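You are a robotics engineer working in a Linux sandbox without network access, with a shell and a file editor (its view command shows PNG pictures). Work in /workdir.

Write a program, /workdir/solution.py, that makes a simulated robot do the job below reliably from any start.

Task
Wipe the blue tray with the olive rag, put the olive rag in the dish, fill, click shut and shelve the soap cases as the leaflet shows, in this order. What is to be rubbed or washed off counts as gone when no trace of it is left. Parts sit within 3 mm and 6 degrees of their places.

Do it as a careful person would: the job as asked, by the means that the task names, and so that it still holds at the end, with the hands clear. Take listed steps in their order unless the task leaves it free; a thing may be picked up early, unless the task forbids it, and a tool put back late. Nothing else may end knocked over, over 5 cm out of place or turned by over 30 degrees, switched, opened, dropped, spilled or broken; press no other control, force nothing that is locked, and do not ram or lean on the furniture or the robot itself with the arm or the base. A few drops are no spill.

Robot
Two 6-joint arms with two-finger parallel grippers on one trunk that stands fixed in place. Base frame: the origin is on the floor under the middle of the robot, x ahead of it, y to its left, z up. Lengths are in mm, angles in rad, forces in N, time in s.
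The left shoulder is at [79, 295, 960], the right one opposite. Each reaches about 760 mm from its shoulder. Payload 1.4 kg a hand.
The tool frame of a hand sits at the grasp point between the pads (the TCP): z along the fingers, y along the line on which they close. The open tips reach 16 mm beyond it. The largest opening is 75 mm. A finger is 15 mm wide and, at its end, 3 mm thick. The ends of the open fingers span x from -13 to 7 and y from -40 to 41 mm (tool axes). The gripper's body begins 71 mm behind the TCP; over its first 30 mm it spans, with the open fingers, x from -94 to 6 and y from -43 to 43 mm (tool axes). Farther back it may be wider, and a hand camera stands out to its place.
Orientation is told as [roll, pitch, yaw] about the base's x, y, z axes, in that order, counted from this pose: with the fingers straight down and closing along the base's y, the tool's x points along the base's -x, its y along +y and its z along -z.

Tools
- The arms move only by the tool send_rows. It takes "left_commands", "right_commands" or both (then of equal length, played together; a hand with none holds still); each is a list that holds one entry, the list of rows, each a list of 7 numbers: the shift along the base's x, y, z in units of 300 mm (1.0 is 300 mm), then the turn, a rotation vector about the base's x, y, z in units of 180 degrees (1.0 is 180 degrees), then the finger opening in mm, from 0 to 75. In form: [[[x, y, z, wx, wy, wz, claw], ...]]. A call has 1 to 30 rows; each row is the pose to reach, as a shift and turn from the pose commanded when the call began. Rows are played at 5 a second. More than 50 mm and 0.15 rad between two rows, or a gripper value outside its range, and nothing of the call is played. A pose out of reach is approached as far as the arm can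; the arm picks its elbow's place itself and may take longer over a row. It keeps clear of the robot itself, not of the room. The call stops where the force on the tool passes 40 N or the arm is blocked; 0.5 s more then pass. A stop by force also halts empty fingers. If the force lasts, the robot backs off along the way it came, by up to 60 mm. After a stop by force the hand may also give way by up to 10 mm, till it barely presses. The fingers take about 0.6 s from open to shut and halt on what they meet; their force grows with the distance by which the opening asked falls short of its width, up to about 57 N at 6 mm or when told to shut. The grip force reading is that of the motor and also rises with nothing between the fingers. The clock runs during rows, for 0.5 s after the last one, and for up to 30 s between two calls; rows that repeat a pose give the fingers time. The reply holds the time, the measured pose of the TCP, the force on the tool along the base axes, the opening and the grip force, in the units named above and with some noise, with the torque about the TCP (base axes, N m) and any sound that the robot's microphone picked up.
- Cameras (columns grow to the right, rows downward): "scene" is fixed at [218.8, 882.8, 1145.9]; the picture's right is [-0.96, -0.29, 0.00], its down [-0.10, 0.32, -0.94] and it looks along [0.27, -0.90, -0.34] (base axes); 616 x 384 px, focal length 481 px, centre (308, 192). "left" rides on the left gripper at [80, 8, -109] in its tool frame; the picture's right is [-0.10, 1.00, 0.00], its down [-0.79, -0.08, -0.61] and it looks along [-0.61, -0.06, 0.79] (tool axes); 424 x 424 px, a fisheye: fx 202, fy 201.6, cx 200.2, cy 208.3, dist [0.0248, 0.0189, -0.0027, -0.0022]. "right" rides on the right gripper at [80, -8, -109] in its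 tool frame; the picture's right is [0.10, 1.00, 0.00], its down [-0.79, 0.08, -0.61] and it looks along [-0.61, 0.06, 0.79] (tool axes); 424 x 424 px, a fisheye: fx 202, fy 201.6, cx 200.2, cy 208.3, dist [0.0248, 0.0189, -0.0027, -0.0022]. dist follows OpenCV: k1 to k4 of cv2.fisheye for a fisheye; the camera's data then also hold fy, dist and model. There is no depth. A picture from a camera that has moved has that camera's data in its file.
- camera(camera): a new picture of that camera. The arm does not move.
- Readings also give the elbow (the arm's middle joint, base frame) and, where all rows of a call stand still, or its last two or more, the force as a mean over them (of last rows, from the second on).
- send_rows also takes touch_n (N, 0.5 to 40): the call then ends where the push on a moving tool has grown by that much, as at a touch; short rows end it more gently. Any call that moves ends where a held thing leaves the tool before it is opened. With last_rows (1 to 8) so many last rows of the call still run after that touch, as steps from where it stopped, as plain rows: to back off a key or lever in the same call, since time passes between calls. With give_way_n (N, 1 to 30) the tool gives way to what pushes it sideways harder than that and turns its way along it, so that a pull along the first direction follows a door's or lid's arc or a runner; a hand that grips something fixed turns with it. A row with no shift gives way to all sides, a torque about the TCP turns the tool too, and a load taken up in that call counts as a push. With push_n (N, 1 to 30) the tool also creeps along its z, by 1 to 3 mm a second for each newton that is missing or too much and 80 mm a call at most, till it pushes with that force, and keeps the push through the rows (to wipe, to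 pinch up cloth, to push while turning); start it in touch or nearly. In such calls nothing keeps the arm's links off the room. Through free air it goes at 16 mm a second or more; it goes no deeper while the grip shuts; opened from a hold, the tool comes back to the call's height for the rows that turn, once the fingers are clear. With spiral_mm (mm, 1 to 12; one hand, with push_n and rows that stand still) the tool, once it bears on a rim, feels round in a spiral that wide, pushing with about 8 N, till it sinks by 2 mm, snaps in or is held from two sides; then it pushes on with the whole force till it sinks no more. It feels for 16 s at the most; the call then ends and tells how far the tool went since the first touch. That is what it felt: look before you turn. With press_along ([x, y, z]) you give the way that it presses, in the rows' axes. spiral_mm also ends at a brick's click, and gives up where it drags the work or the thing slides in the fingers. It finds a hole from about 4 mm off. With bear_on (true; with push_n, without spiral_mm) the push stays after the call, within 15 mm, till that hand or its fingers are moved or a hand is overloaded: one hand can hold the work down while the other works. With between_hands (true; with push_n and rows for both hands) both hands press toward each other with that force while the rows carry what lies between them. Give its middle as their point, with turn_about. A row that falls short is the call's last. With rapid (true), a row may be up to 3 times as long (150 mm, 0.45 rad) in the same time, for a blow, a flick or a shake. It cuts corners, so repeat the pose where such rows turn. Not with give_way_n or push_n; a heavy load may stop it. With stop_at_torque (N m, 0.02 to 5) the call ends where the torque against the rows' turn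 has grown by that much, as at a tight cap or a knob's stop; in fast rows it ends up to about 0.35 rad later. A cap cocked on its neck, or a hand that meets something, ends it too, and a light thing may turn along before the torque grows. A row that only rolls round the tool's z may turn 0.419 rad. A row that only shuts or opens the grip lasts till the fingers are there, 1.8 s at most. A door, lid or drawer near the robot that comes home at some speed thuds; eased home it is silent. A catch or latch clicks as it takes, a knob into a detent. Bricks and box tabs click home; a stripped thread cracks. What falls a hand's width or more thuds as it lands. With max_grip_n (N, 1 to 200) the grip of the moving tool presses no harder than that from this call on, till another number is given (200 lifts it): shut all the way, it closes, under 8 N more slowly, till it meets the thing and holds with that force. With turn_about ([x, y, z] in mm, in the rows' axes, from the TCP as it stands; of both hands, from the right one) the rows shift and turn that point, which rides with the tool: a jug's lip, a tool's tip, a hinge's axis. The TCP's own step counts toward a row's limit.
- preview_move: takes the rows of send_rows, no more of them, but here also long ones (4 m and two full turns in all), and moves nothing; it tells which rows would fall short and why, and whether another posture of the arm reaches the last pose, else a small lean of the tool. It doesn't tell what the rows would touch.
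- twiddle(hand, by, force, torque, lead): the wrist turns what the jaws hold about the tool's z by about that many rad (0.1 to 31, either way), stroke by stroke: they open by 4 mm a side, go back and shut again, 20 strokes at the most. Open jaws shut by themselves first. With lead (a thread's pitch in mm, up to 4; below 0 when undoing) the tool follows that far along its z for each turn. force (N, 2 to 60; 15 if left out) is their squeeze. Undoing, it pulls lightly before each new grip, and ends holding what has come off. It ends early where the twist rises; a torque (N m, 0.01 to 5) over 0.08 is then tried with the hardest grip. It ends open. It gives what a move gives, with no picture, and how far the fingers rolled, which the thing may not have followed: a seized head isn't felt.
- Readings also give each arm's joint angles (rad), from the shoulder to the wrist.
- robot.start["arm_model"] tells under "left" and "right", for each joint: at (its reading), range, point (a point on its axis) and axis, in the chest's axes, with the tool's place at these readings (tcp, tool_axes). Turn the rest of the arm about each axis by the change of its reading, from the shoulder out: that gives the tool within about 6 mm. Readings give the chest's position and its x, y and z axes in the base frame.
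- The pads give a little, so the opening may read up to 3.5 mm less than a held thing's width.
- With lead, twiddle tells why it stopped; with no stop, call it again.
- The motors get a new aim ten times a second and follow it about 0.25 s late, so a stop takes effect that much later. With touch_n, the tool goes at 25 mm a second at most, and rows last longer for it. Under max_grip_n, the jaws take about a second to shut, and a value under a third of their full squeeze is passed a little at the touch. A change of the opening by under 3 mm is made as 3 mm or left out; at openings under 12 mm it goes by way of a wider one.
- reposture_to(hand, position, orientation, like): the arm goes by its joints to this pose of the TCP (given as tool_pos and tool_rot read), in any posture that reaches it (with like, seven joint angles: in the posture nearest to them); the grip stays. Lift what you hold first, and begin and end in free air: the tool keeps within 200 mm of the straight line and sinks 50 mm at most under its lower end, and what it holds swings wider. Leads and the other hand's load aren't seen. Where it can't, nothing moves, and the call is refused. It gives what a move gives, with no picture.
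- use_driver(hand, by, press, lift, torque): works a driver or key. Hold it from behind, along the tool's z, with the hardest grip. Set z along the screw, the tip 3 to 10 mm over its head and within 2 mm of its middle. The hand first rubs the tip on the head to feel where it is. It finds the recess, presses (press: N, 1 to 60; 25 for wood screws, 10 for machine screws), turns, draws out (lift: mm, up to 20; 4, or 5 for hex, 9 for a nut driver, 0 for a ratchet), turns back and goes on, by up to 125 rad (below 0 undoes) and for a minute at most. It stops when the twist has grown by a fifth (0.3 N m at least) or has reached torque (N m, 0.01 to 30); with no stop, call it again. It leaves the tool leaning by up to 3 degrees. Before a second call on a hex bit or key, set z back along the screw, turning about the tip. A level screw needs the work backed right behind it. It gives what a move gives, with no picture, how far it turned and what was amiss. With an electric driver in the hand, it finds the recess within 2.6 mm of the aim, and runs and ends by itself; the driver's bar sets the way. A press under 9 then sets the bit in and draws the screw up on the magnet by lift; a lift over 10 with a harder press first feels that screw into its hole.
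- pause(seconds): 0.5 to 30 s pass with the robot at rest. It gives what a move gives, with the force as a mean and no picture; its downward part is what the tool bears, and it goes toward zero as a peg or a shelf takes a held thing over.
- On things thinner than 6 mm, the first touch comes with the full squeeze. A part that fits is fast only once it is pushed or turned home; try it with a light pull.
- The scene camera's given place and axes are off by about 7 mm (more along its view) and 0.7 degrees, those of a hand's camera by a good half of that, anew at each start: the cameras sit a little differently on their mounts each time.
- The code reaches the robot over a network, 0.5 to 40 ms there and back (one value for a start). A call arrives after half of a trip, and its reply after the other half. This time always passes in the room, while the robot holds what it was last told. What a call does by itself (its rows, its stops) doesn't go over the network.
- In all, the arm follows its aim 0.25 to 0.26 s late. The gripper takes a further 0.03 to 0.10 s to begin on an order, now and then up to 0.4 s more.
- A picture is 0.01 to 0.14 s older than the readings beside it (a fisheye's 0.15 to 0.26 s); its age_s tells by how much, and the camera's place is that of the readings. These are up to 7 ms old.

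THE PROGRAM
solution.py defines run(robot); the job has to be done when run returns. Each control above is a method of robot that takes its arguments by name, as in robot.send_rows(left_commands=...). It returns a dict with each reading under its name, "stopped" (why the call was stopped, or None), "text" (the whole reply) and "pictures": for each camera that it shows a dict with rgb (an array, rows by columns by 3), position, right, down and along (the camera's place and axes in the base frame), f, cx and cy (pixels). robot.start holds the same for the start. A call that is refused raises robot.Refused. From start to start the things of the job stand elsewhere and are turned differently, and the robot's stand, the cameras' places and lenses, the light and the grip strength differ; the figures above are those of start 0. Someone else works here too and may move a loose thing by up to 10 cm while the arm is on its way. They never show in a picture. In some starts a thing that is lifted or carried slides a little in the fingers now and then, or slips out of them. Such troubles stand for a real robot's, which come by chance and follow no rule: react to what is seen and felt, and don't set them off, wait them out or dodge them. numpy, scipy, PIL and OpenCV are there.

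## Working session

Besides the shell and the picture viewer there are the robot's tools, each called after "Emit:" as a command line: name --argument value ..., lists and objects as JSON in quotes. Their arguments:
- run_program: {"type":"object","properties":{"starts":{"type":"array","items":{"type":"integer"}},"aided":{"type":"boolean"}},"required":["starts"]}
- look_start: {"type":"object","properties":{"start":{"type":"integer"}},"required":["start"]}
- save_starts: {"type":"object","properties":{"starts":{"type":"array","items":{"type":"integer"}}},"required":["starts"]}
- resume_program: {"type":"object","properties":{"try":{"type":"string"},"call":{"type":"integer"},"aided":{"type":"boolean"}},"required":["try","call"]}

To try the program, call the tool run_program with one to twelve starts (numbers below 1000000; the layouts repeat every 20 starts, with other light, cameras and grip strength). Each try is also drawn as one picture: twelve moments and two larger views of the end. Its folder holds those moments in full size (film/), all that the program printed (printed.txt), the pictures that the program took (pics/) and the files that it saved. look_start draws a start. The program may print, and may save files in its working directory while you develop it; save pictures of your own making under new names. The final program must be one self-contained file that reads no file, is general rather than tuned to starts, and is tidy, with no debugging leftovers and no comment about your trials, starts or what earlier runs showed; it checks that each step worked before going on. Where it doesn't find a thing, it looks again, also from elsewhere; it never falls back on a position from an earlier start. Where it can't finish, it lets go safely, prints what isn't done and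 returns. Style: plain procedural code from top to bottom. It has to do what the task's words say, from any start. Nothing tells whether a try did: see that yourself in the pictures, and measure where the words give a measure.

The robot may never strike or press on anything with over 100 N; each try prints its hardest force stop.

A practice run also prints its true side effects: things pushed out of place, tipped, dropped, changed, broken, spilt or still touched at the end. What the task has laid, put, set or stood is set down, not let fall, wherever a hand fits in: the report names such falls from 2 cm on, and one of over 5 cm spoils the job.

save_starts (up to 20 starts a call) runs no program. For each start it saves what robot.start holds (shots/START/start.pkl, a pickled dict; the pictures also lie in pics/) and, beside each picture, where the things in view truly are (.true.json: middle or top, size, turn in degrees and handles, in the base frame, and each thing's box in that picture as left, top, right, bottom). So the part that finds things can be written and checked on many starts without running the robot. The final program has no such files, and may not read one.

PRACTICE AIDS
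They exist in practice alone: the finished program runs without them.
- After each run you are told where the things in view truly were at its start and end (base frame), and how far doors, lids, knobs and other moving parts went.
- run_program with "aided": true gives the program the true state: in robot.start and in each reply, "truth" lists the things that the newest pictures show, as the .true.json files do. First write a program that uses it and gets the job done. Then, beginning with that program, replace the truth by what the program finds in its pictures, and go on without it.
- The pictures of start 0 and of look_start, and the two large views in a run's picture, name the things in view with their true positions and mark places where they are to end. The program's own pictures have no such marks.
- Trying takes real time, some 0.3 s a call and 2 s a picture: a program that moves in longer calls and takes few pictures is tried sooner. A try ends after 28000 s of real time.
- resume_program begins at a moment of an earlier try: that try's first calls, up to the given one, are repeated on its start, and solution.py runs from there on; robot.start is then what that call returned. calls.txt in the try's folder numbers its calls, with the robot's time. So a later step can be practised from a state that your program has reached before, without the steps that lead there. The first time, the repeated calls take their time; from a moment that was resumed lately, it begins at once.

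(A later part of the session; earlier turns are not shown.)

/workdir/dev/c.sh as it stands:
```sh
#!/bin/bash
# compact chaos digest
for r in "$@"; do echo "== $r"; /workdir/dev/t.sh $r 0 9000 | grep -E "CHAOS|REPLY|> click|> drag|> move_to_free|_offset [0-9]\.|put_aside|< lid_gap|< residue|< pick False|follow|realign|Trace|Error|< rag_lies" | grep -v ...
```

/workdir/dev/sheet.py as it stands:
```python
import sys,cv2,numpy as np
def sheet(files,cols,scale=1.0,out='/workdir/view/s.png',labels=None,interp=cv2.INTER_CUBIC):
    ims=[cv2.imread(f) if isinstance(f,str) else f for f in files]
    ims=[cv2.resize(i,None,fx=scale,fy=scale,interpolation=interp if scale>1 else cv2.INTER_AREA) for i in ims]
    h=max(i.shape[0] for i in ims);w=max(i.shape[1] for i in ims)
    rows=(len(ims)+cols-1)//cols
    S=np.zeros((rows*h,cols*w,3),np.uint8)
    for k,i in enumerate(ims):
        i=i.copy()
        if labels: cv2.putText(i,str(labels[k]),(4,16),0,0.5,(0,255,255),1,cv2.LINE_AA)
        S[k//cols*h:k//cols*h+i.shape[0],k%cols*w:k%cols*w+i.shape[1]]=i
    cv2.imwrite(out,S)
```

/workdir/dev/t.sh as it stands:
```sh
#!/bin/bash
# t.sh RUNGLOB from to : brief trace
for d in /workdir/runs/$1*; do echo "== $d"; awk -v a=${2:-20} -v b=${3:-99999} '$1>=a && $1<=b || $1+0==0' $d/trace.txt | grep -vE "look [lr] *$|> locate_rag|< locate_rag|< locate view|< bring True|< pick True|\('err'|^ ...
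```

```bash
cd /workdir; dev/c.sh 023_start22 023_start21 023_start24 023_start25 023_start23 023_start26
```

```text
== 023_start22
 94 DROP None ; 150 residue 0; 169 rag_lies_in True; 188 DROP white soap ; 217 DROP white soap ; 275 so 0.40; 296 DROP pink tray ; 359 so 1.54; 389 free purple soap ; 389 drag purple soap; 449 so 1.45; 449 click_shut blue; 454 so 0.29; 469 DROP lid 1 ; 483 so 0.85; 496 DROP lid 1 ; 508 pick False; 511 so 0.83; 546 lid_gap 5.86; 550 DROP lid 1 ; 561 free lid 1 ; 561 drag lid 1; 576 free lid 1 ; 576 drag lid 1; 589 free lid 1 ; 589 drag lid 1; 612 free lid 1 ; 612 drag lid 1; 678 pick False; 678 free white soap ; 685 pick False; 703 free white soap ; 707 pick False; 707 free white soap ; 711 pick False; 711 free white soap ; 715 pick False; 730 pick False; 730 free white soap ; 734 pick False; 742 free white soap ; 747 pick False; 747 free white soap ; 751 pick False; 751 free white soap ; 755 pick False; 771 pick False; 771 free white soap ; 775 pick False; 783 free white soap ; 788 pick False; 788 free white soap ; 792 pick False; 811 free white soap ; 815 pick False; 839 pick False; 846 free white soap ; 851 pick False; 851 free white soap ; 855 pick False; 863 free white soap ; 868 pick False; 868 free white soap ; 872 pick False; 888 pick False; 888 free white soap ; 898 pick False; 901 free white soap ; 905 pick False; 924 free white soap ; 928 pick False; 935 free white soap ; 940 pick False; 956 pick False; 956 free white soap ; 960 pick False; 968 free white soap ; 973 pick False; 973 free white soap ; 977 pick False; 985 free white soap ; 991 pick False;1008 pick False;1008 free white soap ;1012 pick False;1012 free white soap ;1019 pick False;1022 free white soap ;1026 pick False;1026 free white soap ;1030 pick False;1046 pick False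;1046 free white soap ;1050 pick False;1069 free white soap ;1073 pick False;1090 free white soap ;1094 pick False;1101 free white soap ;1106 pick False;1120 pick False;1134 free white soap ;1141 pick False;1148 free white soap ;1153 pick False;1174 free white soap ;1178 pick False;1185 free white soap ;1190 pick False;1207 pick False;1207 free white soap ;1211 pick False;1211 free white soap ;1215 pick False;1215 free white soap ;1219 pick False;1227 free white soap ;1232 pick False;

== 023_start21
 49 DROP None ; 69 DROP None ; 120 residue 0; 139 rag_lies_in True; 182 so 1.03; 259 so 0.87; 314 DROP purple soap ; 375 so 1.92; 375 click_shut blue; 379 so 1.04; 414 lid_gap 6.43; 418 DROP lid 1 ; 441 free lid 1 ; 445 pick False; 445 free lid 1 ; 467 pick False; 475 free lid 1 ; 498 pick False; 511 free lid 1 ; 515 pick False; 543 pick False; 546 free white soap ; 550 pick False; 558 free white soap ; 563 pick False; 563 free white soap ; 567 pick False; 575 free white soap ; 581 pick False; 610 pick False; 618 free white soap ; 623 pick False; 623 free white soap ; 627 pick False; 635 free white soap ; 641 pick False; 644 free white soap ; 648 pick False;

== 023_start24
 77 DROP None ; 88 residue 3; 145 DROP None ; 204 residue 0; 224 rag_lies_in True; 242  (right hand): the held thing left the tool; the comman; 293 so 1.77; 333 pick False; 349  (right hand): the held thing left the tool; the comman; 400 so 1.32; 478 so 1.43; 478 click_shut blue; 483 so 1.99; 501 DROP lid 1 ; 517 so 1.91; 562 lid_gap 1.47; 574 click_shut pink; 577 so 1.14; 618 lid_gap 1.40; 630 click_shut green; 633 so 1.24; 651 DROP lid 3 ; 663 free lid 3 ; 690 pick False; 693 free lid 3 ; 713  (right hand): the held thing left the tool; the comman; 721 pick False; 724 free lid 3 ; 751 pick False; 754 free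 lid 3 ; 754 drag lid 3; 817 pick False; 843 DROP green tray ; 857 so 3.51; 895 so 0.75; 910 DROP lid 3 ; 936 free lid 3 ; 940 pick False; 956 free lid 3 ; 960 pick False; 976 free lid 3 ; 980 pick False; 996 free lid 3 ;1000 pick False;1020 so 0.96;1024 pick False;1042 free lid 3 ;1046 pick False;1046 free lid 3 ;1050 pick False;1072 free lid 3 ;1072 drag lid 3;1088 free lid 3 ;1092 pick False;1109 so 0.84;1129 pick False;1143 free lid 3 ;1147 pick False;1160 free lid 3 ;1164 pick False;1172 free lid 3 ;1244 so 0.42;1250 pick False;1253 free lid 3 ;1257 pick False;1260 free lid 3 ;1264 pick False;1267 free lid 3 ;1271 pick False;1274 free lid 3 ;1278 pick False;1290 so 0.35;1290 free lid 3 ;1290 drag lid 3;1304 free lid 3 ;1352 free lid 3 ;1356 pick False;1370 free lid 3 ;1374 pick False;1388 free lid 3 ;1392 pick False;1411 so 0.65;1417 pick False;1426 free lid 3 ;1472 free lid 3 ;

== 023_start25
 77 DROP None ; 89 residue 0; 98 rag_lies_in False; 136 rag_lies_in True; 154 DROP white soap ; 171 free white soap ; 177 pick False; 233 free white soap ; 233 drag white soap;

== 023_start23
 88 residue 0; 91 DROP None ; 99 rag_lies_in False; 114 DROP None ; 122 rag_lies_in False; 153 rag_lies_in True; 159 pick False; 221 so 0.76; 294 so 2.19; 333 so 1.58; 350 DROP green tray ; 454 so 2.84; 493 so 0.69; 493 click_shut blue; 499 so 1.00; 536 lid_gap 1.67; 547 click_shut pink; 550 so 2.42; 588 so 1.60; 606 DROP lid 2 ; 622 so 1.54; 666 lid_gap 2.28; 677 click_shut green; 680 so 0.66; 696 DROP lid 1 ; 710 so 0.71; 731 DROP lid 1 ; 754 lid_gap 1.40; 803 sh 0.64; 867 sh 1.58; 921 sh 0.46; 926 rag_lies_in True; 929 sh 0.69; 932 sh 1.52; 937 sh 0.49;

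== 023_start26
 83 DROP None ; 138 residue 0; 157 rag_lies_in True; 205 so 3.77; 248 so 0.34; 260 DROP yellow soap ; 288 so 0.79; 303 DROP green tray ; 387 so 0.62; 387 click_shut blue; 390 so 0.41; 425 lid_gap 1.22; 436 click_shut pink; 441 so 0.67; 459 DROP lid 2 ; 475 so 0.85; 523 lid_gap 7.07; 545 lid_gap 1.43; 557 click_shut green; 560 so 0.69; 596 lid_gap 1.26; 672 sh 0.55; 721 sh 1.49; 778 sh 2.09; 824 sh 0.61; 829 rag_lies_in True; 832 sh 0.47; 837 sh 1.49; 840 sh 0.65;
```

```bash
cd /workdir; dev/t.sh 023_start22 540 680 | cut -c1-200 | head -50; dev/t.sh 023_start21 405 520 | cut -c1-200 | head -56; cat dev/ov.py; python3 dev/ov.py 023_start21 408 470 5 0.42 1
```

```text
== /workdir/runs/023_start22
 543 > lid_gap lid 1 blue tray
 546 < lid_gap 5.86
 546 LID vs seat [ 0.8 1.3 5.6 0.2 0.3 -0.3]
 549 > bring lid 1 [right tilt 10 x -2 cost 0 head -1>-4] blue tray
 550 CHAOS drop lid lid 1 [423.4 -14. 781.5 -0.4 0.8 -2.8]
 558 < bring False
 558 > locate lid 1
 561 look r LOST white soap JUMP lid 1:[ 0. -6. 13.2 -27.4 0.2 7.1]
 561 > move_to_free_spot lid 1 
 561 > best_spot lid 1 
 561 < best_spot [433. 406. 740. 0. 0. -60.] inf
 561 > drag lid 1
 566 look l LOST white soap 
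 576 look l green:0.75 LOST white soap JUMP lid 1:[-58.1 -37.9 -20.7 0.2 0.5 -1.5]
 576 > move_to_free_spot lid 1 
 576 > best_spot lid 1 
 576 < best_spot [433. 252. 740. 0. 0. -15.] inf
 576 > drag lid 1
 579 look l LOST white soap 
 589 look l LOST white soap JUMP lid 1:[-58.2 -41.5 -21.6 0.1 -0.4 0.3]
 589 > move_to_free_spot lid 1 
 589 > best_spot lid 1 
 589 < best_spot [433. 280. 740. 0. 0. -15.] inf
 589 > drag lid 1
 594 look r lid3:0.71 LOST white soap 
 607 look r green:0.77 lid3:0.75 LOST blue tray,white soap,lid 1 
 607 > locate lid 1
 612 look l lid3:0.67 lid2:0.59 LOST blue tray JUMP lid 1:[-54.8 -34.4 -17.9 -0. -0. -0.4]
 612 > move_to_free_spot lid 1 
 612 > best_spot lid 1 
 612 < best_spot [433. 336. 740. 0. 0. -45.] inf
 612 > drag lid 1
 627 look r LOST blue tray,white soap JUMP lid 1:[-4.2 3.3 2.4 -1.5 -8.9 19.2]
 627 > stage blue tray
 627 > locate blue tray
 630 look r LOST blue tray,white soap 
 635 look l lid2:0.64 LOST blue tray,white soap 
 641 look r LOST blue tray,white soap 
 644 look r LOST white soap JUMP blue tray:[ 53.3 -87.6 5.6 2.3 4.2 23.5]
 644 > locate white soap
 647 look r bluet:0.60 LOST white soap 
 652 look l lid2:0.64 LOST white soap 
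 657 look r LOST white soap 
 660 look r LOST white soap 
 663 look r JUMP white soap:[ 64.5 -147.7 53.8 0.2 -2.1 -13.8]
 663 > best_spot blue tray 
 663 < best_spot [449. -42. 740. 0. 0. -30.] inf
 663 > fill blue 2.30
 663 > soap_offset blue tray
== /workdir/runs/023_start21
 409 vs goal [ 0.2 -0. 12.2 -0.2 -0.2 0.1] gap 55.5
 411 > lid_gap lid 1 blue tray
 414 < lid_gap 6.43
 414 LID vs seat [ 3. 3. 5.8 0.6 -0.5 0.2]
 417 > bring lid 1 [right tilt 10 x -2 cost 1 head 12>13] blue tray
 418 CHAOS drop lid lid 1 [449.7 31.2 780.9 0.1 0.2 12.9]
 426 < bring False
 426 > locate lid 1
 431 look l lid3:0.67 LOST blue tray,white soap,lid 1 
 436 look r LOST white soap,lid 1 
 441 look l LOST white soap JUMP lid 1:[ 18.2 -22.2 -0. 0. 0. 8. ]
 441 > move_to_free_spot lid 1 
 441 > best_spot lid 1 
 441 < best_spot [417. 378. 740. 0. 0. -45.] 0.00
 441 > pick lid 1 [left tilt 10 x -2 cost 0 head 20>-45]
 444 look l JUMP lid 1:[ -2.4 16.4 13.6 -17.4 9.8 -10.7]
 445 < pick False
 445 > move_to_free_spot lid 1 
 445 > best_spot lid 1 
 445 < best_spot [401. 392. 740. 0. 0. 15.] 0.00
 445 > pick lid 1 [left tilt 10 x -2 cost 0 head 10>15]
 460 look l LOST lid 1 
 461 > let_go lid 1
 467 look l white:0.62 LOST lid 1 
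 467 lies at [462.5 31.6 740. 0. 0. 9.2]
 467 < pick False
 467 > locate lid 1
 470 look l white:0.71 lid3:0.65 LOST lid 1 
 475 look r LOST white soap JUMP lid 1:[ -0.5 -2.8 12. -20.6 4.7 -0.6]
 475 > move_to_free_spot lid 1 
 475 > best_spot lid 1 
 475 < best_spot [433. 406. 740. 0. 0. 30.] 0.00
 475 > pick lid 1 [left tilt 10 x -2 cost 0 head 9>30]
 491 look l LOST lid 1 
 492 > let_go lid 1
 498 look l white:0.47 LOST blue tray,lid 1 
 498 lies at [462.4 34.9 740. 0. 0. 8.6]
 498 < pick False
 498 > locate lid 1
 501 look l lid3:0.69 LOST blue tray,white soap,lid 1 
 506 look r LOST white soap,lid 1 
 511 look l LOST white soap JUMP lid 1:[ 3.4 -15.5 0. -0. -0. 0.4]
 511 > move_to_free_spot lid 1 
 511 > best_spot lid 1 
 511 < best_spot [417. 336. 740. 0. 0. -15.] 0.00
 511 > pick lid 1 [left tilt 10 x -2 cost 0 head 9>-15]
 514 look l LOST white soap,lid 1 
 515 < pick False
 515 > stage blue tray
 515 > locate white soap
 518 look l lid3:0.62 LOST white soap JUMP lid 1:[ -2.8 11.9 11.1 -24.5 0.2 0.5]
import sys,glob,os,cv2
sys.path.insert(0,'/workdir/dev')
from sheet import sheet
d=sys.argv[1]; a,b=int(sys.argv[2]),int(sys.argv[3]); cols=int(sys.argv[4]) if len(sys.argv)>4 else 4; sc=float(sys.argv[5]) if len(sys.argv)>5 else 0.8
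f=[x for x in sorted(glob.glob(f'/workdir/runs/{d}*/ov*.jpg')) if a<=int(x[-8:-4])<=b]
ims=[]
for x in f:
    i=cv2.imread(x); ims.append(cv2.convertScaleAbs(i[100:600,150:650] if len(sys.argv)<7 else i,alpha=1.3))
sheet(ims,cols,sc,labels=[x[-8:-4] for x in f])
```

View /workdir/view/s.png

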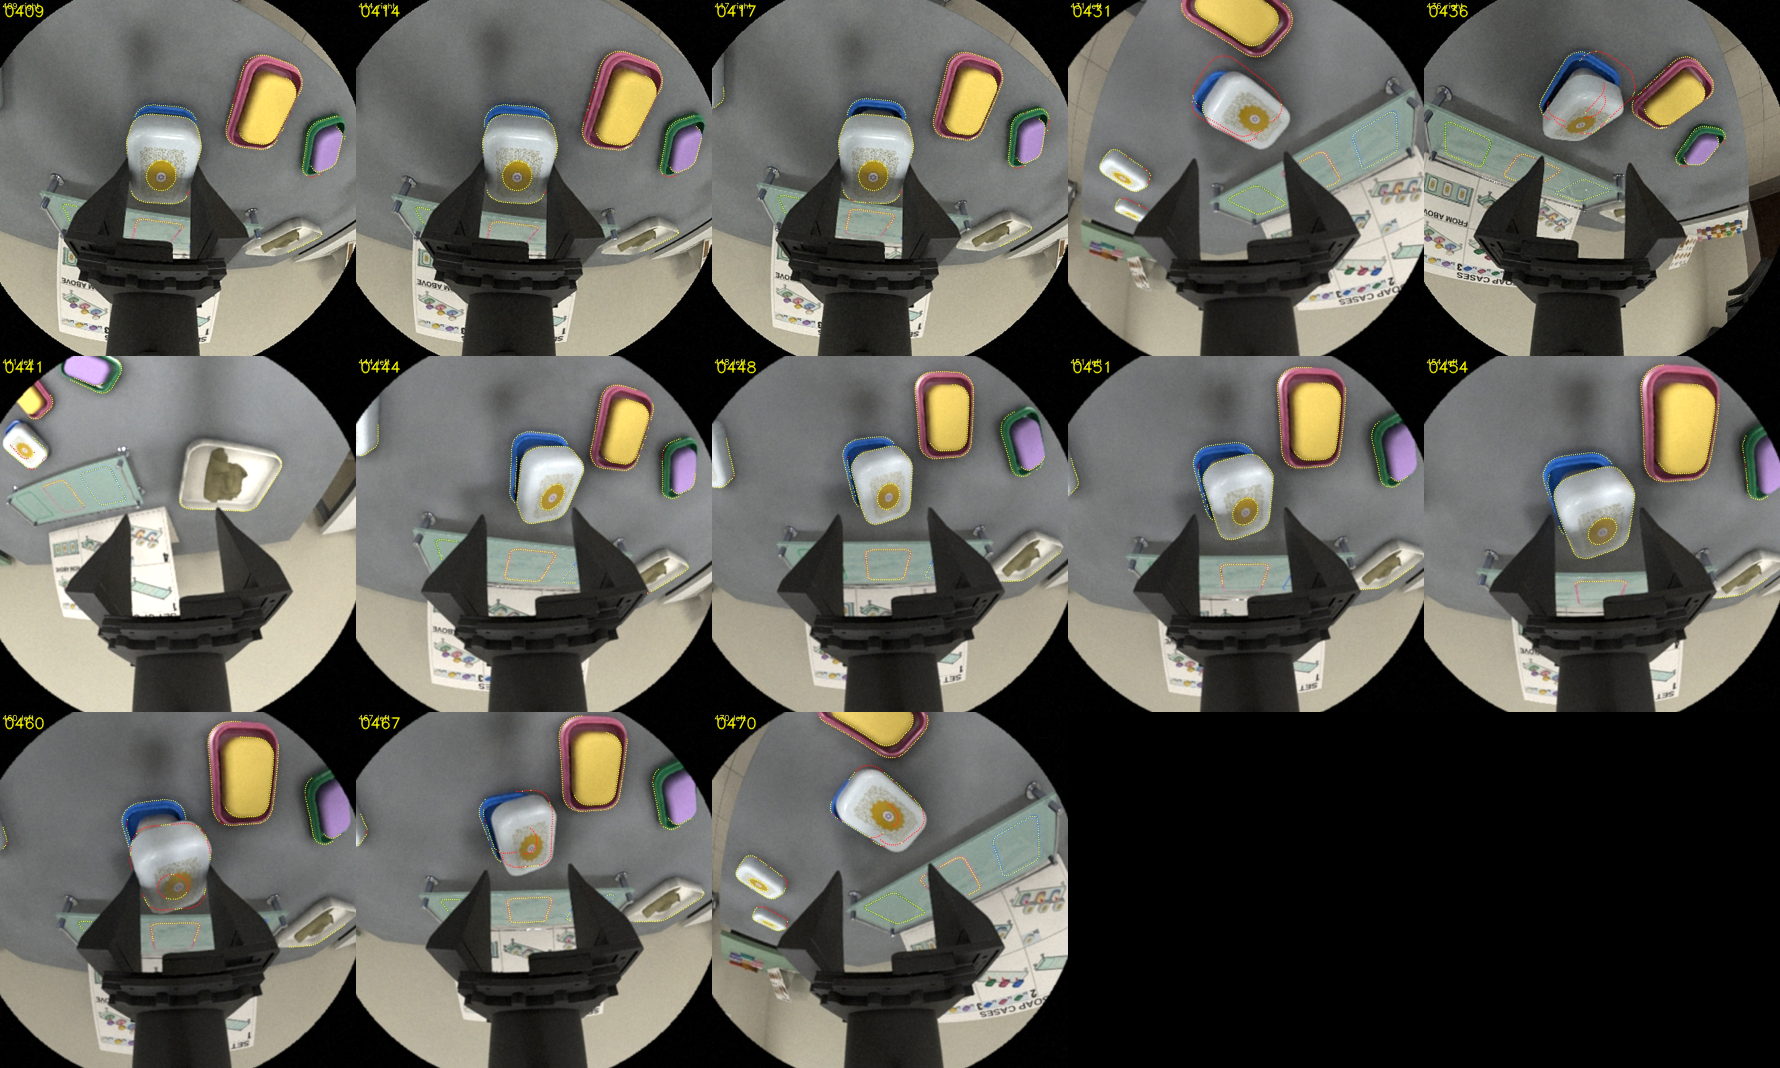

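```bash
cd /workdir; dev/t.sh 023_start24 645 960 | grep -v "best_spot\|stage\|locate\|look . *$" | cut -c1-150 | head -75; python3 - <<'E'
import sys,cv2; sys.path.insert(0,'/workdir/dev')
from sheet import sheet
import glob
def g(r,ns):
    fs=sorted(glob.glob(f'/workdir/runs/{r}/ov*.jpg')); return [min(fs,key=lambda x:abs(int(x[-8:-4])-n)) for n in ns]
f=g('023_start24',(650,663,672,683,690,724,754,770,817,922,940,960))+g('023_start25',(166,171,176))
sheet([cv2.convertScaleAbs(cv2.imread(x)[60:640,110:690],alpha=1.3) for x in f],5,0.6,labels=[x[-8:-4] for x in f])
E
```

```text
== /workdir/runs/023_start24
 647 > press_home lid 3 [right tilt 10 x -2 cost 0 head -3>-44] green tray
 647 > bring lid 3 [right tilt 10 x -2 cost 0 head -3>-44] green tray
 651 CHAOS drop lid lid 3 [ 492.2 -143.6 782.1 -0. -0.1 -44.4]
 660 < bring False
 663 look r green:0.28 LOST purple soap JUMP lid 3:[10.1 -5.5 13.1 26.1 2.4 -1.5]
 663 > move_to_free_spot lid 3 
 663 > pick lid 3 [right tilt 10 x -2 cost 0 head -46>-15]
 666 look r LOST purple soap JUMP green tray:[ 1. 13.8 -0. -0. -0. -2.6]
 669 look r LOST purple soap 
 672 look r LOST purple soap 
 690 < pick False
 693 look r green:0.42 LOST purple soap JUMP lid 3:[-5.6 -9.5 12.3 27.2 -1.1 0.7]
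 693 > move_to_free_spot lid 3 
 693 > pick lid 3 [right tilt 10 x -2 cost 0 head -41>30]
 696 look r LOST purple soap 
 699 look r LOST purple soap 
 702 look r LOST purple soap 
 713 REPLY send_rows stopped in row 3 (right hand): the held thing left the tool; the commanded pose is now the measured one ['stopped in row 3 (right
 721 < pick False
 724 look r LOST green tray,purple soap JUMP lid 3:[-1.9 3.4 11.6 26.8 -0.8 -2.1]
 724 > move_to_free_spot lid 3 
 724 > pick lid 3 [right tilt 10 x -2 cost 0 head -42>-15]
 727 look r LOST green tray,purple soap 
 730 look r LOST green tray,purple soap 
 733 look r LOST purple soap JUMP green tray:[-0.9 8.7 -0. -0. 0. -3.2]
 751 < pick False
 754 look r LOST purple soap JUMP lid 3:[ 1.3 -3.1 11.6 25.7 -1.2 2.2]
 754 > move_to_free_spot lid 3 
 754 > drag lid 3
 759 look r LOST purple soap JUMP green tray:[ 1.1 7.3 0. 0. 0. -2.2]
 769 look r LOST lid 3 JUMP purple soap:[ 1.1 27. 2.6 -0. 0. -6.9]
 772 look r LOST lid 3 
 778 look l LOST lid 3 
 783 look r LOST lid 3 
 786 look r LOST lid 3 
 789 look r JUMP lid 3:[-230.9 230.3 -111.2 -9.6 24.8 67.7]
 789 > pick green tray [left tilt 35 x -20 cost 70 head -52>30]
 809 look l green:0.91 LOST purple soap JUMP green tray:[ 5.8 -0.8 -22.5 1. 28.8 1.8]
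 811 > let_go green tray
 817 look l LOST green tray JUMP purple soap:[ 59.7 1.6 -2.6 -0. -0. 118.9]
 817 lies at [ 545. -123. 740. 0. 0. -50.5]
 817 < pick False
 821 look r LOST green tray JUMP blue tray:[33.8 -1. -0. 0. -0. 4.2]
 826 look l JUMP green tray:[ 34.9 -7.5 -0. -0. -0. 117.5]
 826 > pick green tray [right tilt 15 x -3 cost 5 head 67>-45]
 842 look r green:0.77 LOST purple soap 
 842 > bring green tray [right tilt 15 x -3 cost 5 head 67>-45] 
 843 CHAOS drop tray green tray [ 555.4 -158.8 775.8 1.1 0.3 66.5]
 851 < bring False
 854 look r JUMP purple soap:[-14.9 8.8 0. 0. -0. -8.6]
 854 > fill green 2.30
 854 > soap_offset green tray
 857 < soap_offset 3.51
 857 TRUE soap in tray [-2.2 0.1] 753.0 -8.0 seen [-2.5 0.2]
 857 > pick purple soap [right tilt 15 x -3 cost 5 head 59>66]
 871 > bring purple soap [right tilt 15 x -3 cost 5 head 59>66] green tray
 886 vs goal [-0.7 -0.5 2.8 0.2 -0.4 -0.1] gap 37.1
 886 > let_go purple soap
 892 lies at [ 552.5 -157.9 742.6 -0. 0. 64.7]
 892 > soap_offset green tray
 895 < soap_offset 0.75
 895 TRUE soap in tray [0.5 1.3] 753.0 0.0 seen [0.4 0.6]
 895 > pick lid 3 [right tilt 15 x -3 cost 5 head 29>65]
 909 look r lid3:0.98 LOST pink tray 
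 909 > press_home lid 3 [right tilt 15 x -3 cost 5 head 29>65] green tray
 909 > bring lid 3 [right tilt 15 x -3 cost 5 head 29>65] green tray
 910 CHAOS drop lid lid 3 [379.7 104.7 784.7 -0.5 1.4 29.6]
 918 < bring False
 923 look l LOST lid 3 JUMP pink tray:[-3.8 -4.1 -0. 0. 0. -7.9]
 928 look r LOST lid 3 
 933 look l LOST lid 3 
 936 look l JUMP lid 3:[-0.2 -5.6 0. -0. -0. -8.2]
 936 > move_to_free_spot lid 3 
 936 > pick lid 3 [left tilt 10 x -2 cost 0 head 21>15]
```

View /workdir/view/s.png

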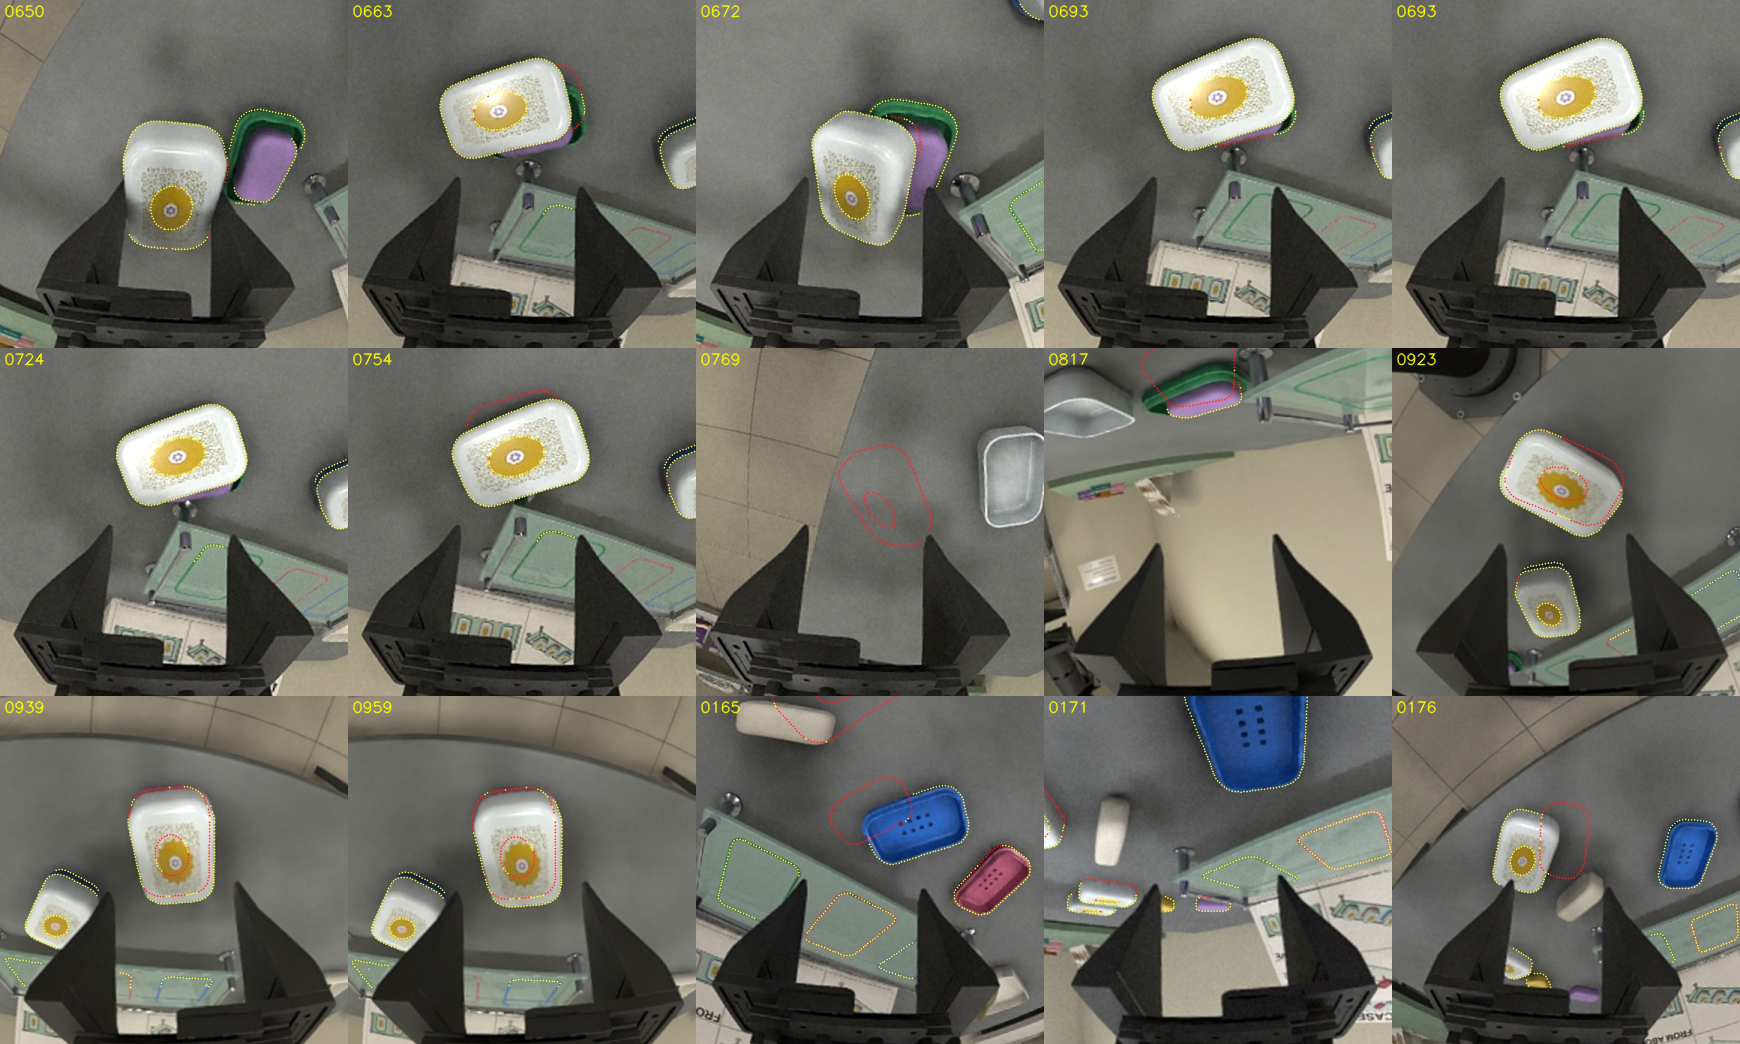

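```bash
cd /workdir; wc -l src/*.py; cat src/a_base.py src/b_arm.py
```

```text
  105 src/a_base.py
  242 src/b_arm.py
  583 src/c_see.py
  321 src/d_plan.py
  242 src/e_handle.py
  402 src/f_job.py
    7 src/x_dirt.py
 1902 total
"""Wipe the blue tray, put the rag in the dish, then fill, click shut and shelve the soap cases.

Poses are 4 x 4 matrices (mm, base frame). A thing's frame lies in the middle of its
underside, with x along its length. One Kalman filter, fed with the outlines that the hand
cameras see, keeps the poses of all things and the errors of both arms' readings.
"""
from types import SimpleNamespace

import cv2
import numpy as np
from scipy.spatial.transform import Rotation

TABLE = 740.0
SIDE = {"left": 1, "right": -1}
DEG = np.pi / 180

job = SimpleNamespace(robot=None, arms={}, things={}, cov=None, rag=None, wiped=False, snapped=False)


class Trouble(Exception):
    """A step that could not be done."""


# ---------------------------------------------------------------- geometry

def pose(shift=(0, 0, 0), turn=(0, 0, 0)):
    matrix = np.eye(4)
    matrix[:3, :3] = cv2.Rodrigues(np.array(turn, float))[0]
    matrix[:3, 3] = shift
    return matrix


def from_twist(twist):
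    return pose(twist[:3], twist[3:])


def inverse(matrix):
    return np.linalg.inv(matrix)


def difference(goal, start):
    """Shift and turn from start to goal, along the base axes."""
    turn = Rotation.from_matrix(goal[:3, :3] @ start[:3, :3].T).as_rotvec()
    return np.r_[goal[:3, 3] - start[:3, 3], turn]


def displaced(start, change):
    """The pose that differs from start by this shift and turn along the base axes."""
    result = pose(turn=change[3:]) @ start
    result[:3, 3] = start[:3, 3] + change[:3]
    return result


def adjoint(matrix):
    result = np.kron(np.eye(2), matrix[:3, :3])
    result[:3, 3:] = np.cross(matrix[:3, 3], matrix[:3, :3], axis=0)
    return result


def carry(matrix, points):
    return np.asarray(points, float) @ matrix[:3, :3].T + matrix[:3, 3]


def raised(matrix, height):
    return pose((0, 0, height)) @ matrix


def flat(x, y, yaw, z=TABLE):
    return pose((x, y, z), (0, 0, yaw))


def yaw_of(matrix):
    return np.arctan2(matrix[1, 0], matrix[0, 0])


def tilt_of(matrix):
    return np.arccos(np.clip(matrix[2, 2], -1, 1))


def half_turn(angle):
    """The angle, modulo half a turn, that is nearest to zero."""
    return (angle + np.pi / 2) % np.pi - np.pi / 2


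def turned_toward(place, yaw):
    """Of the two ways round in which a thing fills a place, the one nearer to this heading."""
    return place if np.cos(yaw_of(place) - yaw) > 0 else place @ pose(turn=(0, 0, np.pi))


def heading_of(tool):
    return np.arctan2(-tool[0, 1], tool[1, 1])


def between(start, goal, share):
    """A tool pose on the way from start to goal; the hand never turns round by its back."""
    swing = np.r_[0, 0, 0, 0, 0, heading_of(goal) - heading_of(start)]
    rest = difference(displaced(goal, -swing), start)
    return displaced(displaced(start, share * rest), share * swing)


def tool_pose(position, heading, tilt=0.0):
    """Fingers down, then tilted so that they point forward along the heading."""
    return pose(position, (0, 0, heading)) @ pose(turn=(0, np.pi - tilt, 0))


# ---------------------------------------------------------------- arms

JOINTS = [0, 1, 3, 4, 5, 6]
MID_ANGLES = np.array([0.3, 0.8, 1.2, 0.8, 1.57, 0.0])
# Errors of an arm's readings: joint zeros, joint scales, its seat, and a local remainder.
LOCAL_SPREAD = np.array([1.0, 1.0, 1.0, 0.004, 0.004, 0.004])
ARM_SPREAD = np.r_[np.array([0.9, 2.4, 3.4, 4.2, 1.8, 2.4]) * DEG, [0.015] * 6,
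                   [3.0] * 3, [0.012] * 3, LOCAL_SPREAD]
JOINT_DRAG = np.array([0.0035, 0.010, 0.008, 0.006, 0.0065, 0.005])
JOINT_STIFFNESS = 1000 * np.array([80, 80, 80, 10, 10, 10])
# The wrist's place in the tool frame, and the links in the arm's plane as up + forward * 1j.
WRIST = np.array([-44.0, 0, -166.3, 1])
SHOULDER_LINK, UPPER_ARM, FOREARM, WRIST_LINK = 40.9 + 20j, 264.0, 245.0 - 60j, 74.0
TURN_ARM = np.array([1, 1, 1, 200, 200, 200])


def chain(arm, angles):
    """Tool pose at these joint angles, and each joint's twist about the base origin."""
    link, twists = arm.chest, []
    for point, axis, angle in zip(arm.points, arm.axes, angles - arm.rest):
        direction = link[:3, :3] @ axis
        twists.append(np.r_[np.cross(carry(link, point), direction), direction])
        step = pose(turn=axis * angle)
        step[:3, 3] = point - step[:3, :3] @ point
        link = link @ step
    return link @ arm.tool, np.array(twists).T


def jacobian(arm, angles):
    tool, twists = chain(arm, angles)
    return tool, adjoint(pose(-tool[:3, 3])) @ twists


def solve_angles(arm, goals):
    """Joint angles for a tool pose, or for a stack of them; too far a pose stretches the elbow."""
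    goals = inverse(arm.shoulder) @ goals
    wrist = goals[..., :3, :] @ WRIST
    heading = np.arctan2(wrist[..., 1], wrist[..., 0])
    level = (goals[..., 0, :3] + 1j * goals[..., 1, :3]) * np.exp(-1j * heading[..., None])
    pitch = np.arctan2(level[..., 2].real, goals[..., 2, 2]) % (2 * np.pi)
    sway = -np.arcsin(np.clip(level[..., 2].imag, -1, 1))
    roll = np.arctan2(level[..., 0].imag, level[..., 1].imag)
    link = (wrist[..., 2] + 1j * np.hypot(wrist[..., 0], wrist[..., 1])
            - SHOULDER_LINK - WRIST_LINK * np.exp(1j * pitch))
    bend = np.arccos(np.clip((abs(link) ** 2 - UPPER_ARM ** 2 - abs(FOREARM) ** 2)
                             / (2 * UPPER_ARM * abs(FOREARM)), -1, 1))
    lift = np.angle(link / (UPPER_ARM + abs(FOREARM) * np.exp(1j * bend)))
    elbow = bend - np.angle(FOREARM)
    return np.stack([-arm.side * heading, lift, elbow, pitch - lift - elbow,
                     np.pi / 2 - arm.side * sway, -arm.side * roll], axis=-1)


def leeway(hand, goals):
    """How far (rad) the arm stays from being stretched out or at a joint's end at these poses."""
    arm = job.arms[hand]
    angles = solve_angles(arm, goals)
    ends = np.minimum(angles - arm.limits[0], arm.limits[1] - angles).min(axis=-1)
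    return np.minimum(ends - 0.1, (angles[..., 2] - 0.55) / 2)


def correction(arm, angles):
    """What takes a read tool pose to the true one, and the twists that its errors cause."""
    error, offset = arm.error, angles - MID_ANGLES
    bent, twists = chain(arm, angles + error[:6] + error[6:12] * offset)
    seat = arm.shoulder @ from_twist(error[12:18]) @ inverse(arm.shoulder)
    fix = seat @ bent @ from_twist(error[18:]) @ inverse(chain(arm, angles)[0])
    return fix, np.hstack([twists, twists * offset, adjoint(arm.shoulder), adjoint(bent)])


def tool_now(hand):
    arm = job.arms[hand]
    return correction(arm, arm.angles)[0] @ arm.read


def as_read(arm, goal):
    """The reading at which the tool truly is at the goal."""
    read = goal
    for _ in range(3):
        read = inverse(correction(arm, solve_angles(arm, read))[0]) @ goal
    return read


def take_readings(reply):
    for hand, arm in job.arms.items():
        read = pose(reply[hand + "_tool_pos"]) @ pose(turn=(0, np.pi, 0))
        read[:3, :3] = Rotation.from_euler("xyz", reply[hand + "_tool_rot"]).as_matrix() @ read[:3, :3]
        if arm.read is not None:
            fade_local_error(arm, np.linalg.norm(difference(read, arm.read) * TURN_ARM))
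        arm.read = read
        arm.angles = np.array(reply[hand + "_joint angles"])[JOINTS]
        arm.gap = reply[hand + "_finger_gap"]
    job.snapped |= "snap" in reply["text"].partition("heard:")[2].partition("\n")[0]
    return reply


def fade_local_error(arm, travel):
    """The local remainder of an arm's error is forgotten as the arm moves on."""
    keep, rows = np.exp(-travel / 300), arm.rows[18:]
    arm.error[18:] *= keep
    job.cov[rows] *= keep
    job.cov[:, rows] *= keep
    job.cov[rows, rows] += (1 - keep ** 2) * LOCAL_SPREAD ** 2


def set_up_arms(start):
    chest = pose(start["chest position"])
    chest[:3, :3] = np.array(start["chest axes"]).T
    for number, hand in enumerate(SIDE):
        model = start["arm_model"][hand]
        tool = pose(model["tcp"])
        tool[:3, :3] = Rotation.from_matrix(np.array(model["tool_axes"]).T).as_matrix()
        axes, points = np.array(model["axis"])[JOINTS], np.array(model["point"])[JOINTS]
        job.arms[hand] = SimpleNamespace(
            chest=chest, tool=tool, points=points, axes=axes / np.linalg.norm(axes, axis=1)[:, None],
            rest=np.array(model["at"])[JOINTS], limits=np.array(model["range"])[JOINTS].T,
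            shoulder=chest @ pose(points[0]), side=SIDE[hand], error=np.zeros(24), rows=24 * number + np.arange(24),
            read=None, mount=np.eye(4), gain=None)
    take_readings(start)
    for arm in job.arms.values():
        arm.command, arm.opening = arm.read, min(arm.gap, 75.0)
        at_work = correction(arm, MID_ANGLES)[1]
        tip = (adjoint(pose(-chain(arm, MID_ANGLES)[0][:3, 3])) @ at_work)[:3]
        information = np.diag(ARM_SPREAD ** -2.0) + tip.T @ tip / 6 ** 2
        job.cov[np.ix_(arm.rows, arm.rows)] = np.linalg.inv(information)


def take_up_slack(hand):
    """Command the pose at which the arm is read, so that its command is known again."""
    arm = job.arms[hand]
    turn = Rotation.from_matrix((arm.read @ pose(turn=(0, np.pi, 0)))[:3, :3]).as_euler("xyz")
    arm.command = arm.read
    try:
        take_readings(job.robot.reposture_to(hand=hand, position=arm.read[:3, 3].tolist(),
                                             orientation=turn.tolist(), like=np.insert(arm.angles, 2, 0).tolist()))
    except job.robot.Refused:
        pass


def play(hand, commands, opening=None, **options):
    """Send commanded poses as rows, in as many calls as it takes; tells whether all were played."""
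    arm = job.arms[hand]
    if opening is not None:
        arm.opening = float(np.clip(opening, 0, 75))
    poses, last = [], arm.command
    for command in commands:
        change = difference(command, last)
        count = int(max(np.linalg.norm(change[:3]) / 48, np.linalg.norm(change[3:]) / 0.14)) + 1
        poses += [displaced(last, change * (step + 1) / count) for step in range(count)]
        last = command
    for first in range(0, len(poses), 20):
        batch = poses[first:first + 20]
        rows = [[*(difference(command, arm.command) / ([300] * 3 + [np.pi] * 3)).tolist(), arm.opening]
                for command in batch]
        reply = take_readings(job.robot.send_rows(**{hand + "_commands": [rows]}, **options))
        arm.command = batch[-1]
        if reply["stopped"]:
            # A stop sets the commands of both arms to their readings.
            for each in job.arms.values():
                each.command = each.read
        if reply["stopped"] or "out of reach" in reply["text"]:
            take_up_slack(hand)
        if reply["stopped"]:
            return False
    return True


def move(hand, goal, opening=None, step=35.0):
    """Go straight to a true tool pose, leading each joint by the drag of its friction."""
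    arm = job.arms[hand]
    goal = as_read(arm, goal)
    change = difference(goal, arm.read)
    count = int(max(np.linalg.norm(change[:3]), 300 * np.linalg.norm(change[3:])) / step) + 2
    commands, angles = [], solve_angles(arm, arm.read)
    for share in np.sin(np.linspace(0, np.pi / 2, count + 1)[1:]) ** 1.5:
        read = between(arm.read, goal, share)
        before, angles = angles, solve_angles(arm, read)
        lead = JOINT_DRAG * np.tanh((angles - before) * count / 0.006)
        commands.append(displaced(read, jacobian(arm, angles)[1] @ lead))
    return play(hand, commands + commands[-1:], opening)


def settle(hand, goal, tolerance=0.8, upright=1.5, tries=8):
    """Work the joints through their friction till the tool is at a true pose."""
    arm = job.arms[hand]
    read = as_read(arm, goal)
    weights = np.array([1, 1, tolerance / upright, 45, 45, 45]) / tolerance
    boost = np.zeros(6)
    for _ in range(tries):
        miss = difference(read, arm.read) * weights
        if np.linalg.norm(miss) < 1.3:
            return True
        slopes = jacobian(arm, arm.angles)[1]
        wanted = fewest_joints(slopes * weights[:, None], miss)
        boost = np.where(boost * wanted > 0, boost, 0)
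        before = arm.read
        command = displaced(before, slopes @ (wanted + JOINT_DRAG * np.sign(wanted) + boost))
        play(hand, [command] * 2)
        moved = np.linalg.lstsq(slopes * TURN_ARM[:, None], difference(arm.read, before) * TURN_ARM)[0]
        boost += np.sign(wanted) * 0.3 * JOINT_DRAG * (moved * np.sign(wanted) < 0.4 * np.abs(wanted))
    return np.linalg.norm(difference(read, arm.read) * weights) < 1.3


def fewest_joints(slopes, miss):
    """Joint steps that make up for a miss; joints whose slip would do more harm stay put."""
    slip = (np.linalg.norm(slopes, axis=0) * 0.2 * JOINT_DRAG) ** 2
    best = (np.inf, None)
    for pattern in range(1, 64):
        used = (pattern >> np.arange(6)) & 1 > 0
        steps = np.zeros(6)
        steps[used] = np.linalg.lstsq(slopes[:, used], miss)[0]
        cost = np.sum((slopes @ steps - miss) ** 2) + slip[used].sum() + np.sum((steps / 0.04) ** 2)
        if cost < best[0]:
            best = (cost, steps)
    return best[1]


def pushing(arm, read, point, newtons):
    """The command at which the soft joints, held at this reading, push a point of the tool straight down."""
    angles, force = solve_angles(arm, read), np.array([0, 0, -newtons])
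    tool, twists = chain(arm, angles)
    give = twists.T @ np.r_[force, np.cross(carry(tool, point), force)] / JOINT_STIFFNESS
    return read @ inverse(tool) @ chain(arm, angles + give)[0]


def come_to_rest(hand):
    """Wait till the arm stands still, since a picture is older than the readings beside it."""
    arm = job.arms[hand]
    for _ in range(3):
        before = arm.read
        take_readings(job.robot.pause(seconds=0.5))
        if np.linalg.norm(difference(arm.read, before) * TURN_ARM) < 0.6:
            return


def set_fingers(hand, opening, **options):
    """Work the fingers with the arm slack, so that their jolt doesn't shift it."""
    arm = job.arms[hand]
    play(hand, [arm.read] * 2)
    play(hand, [arm.command] * 2, opening, **options)
    return arm.gap
```

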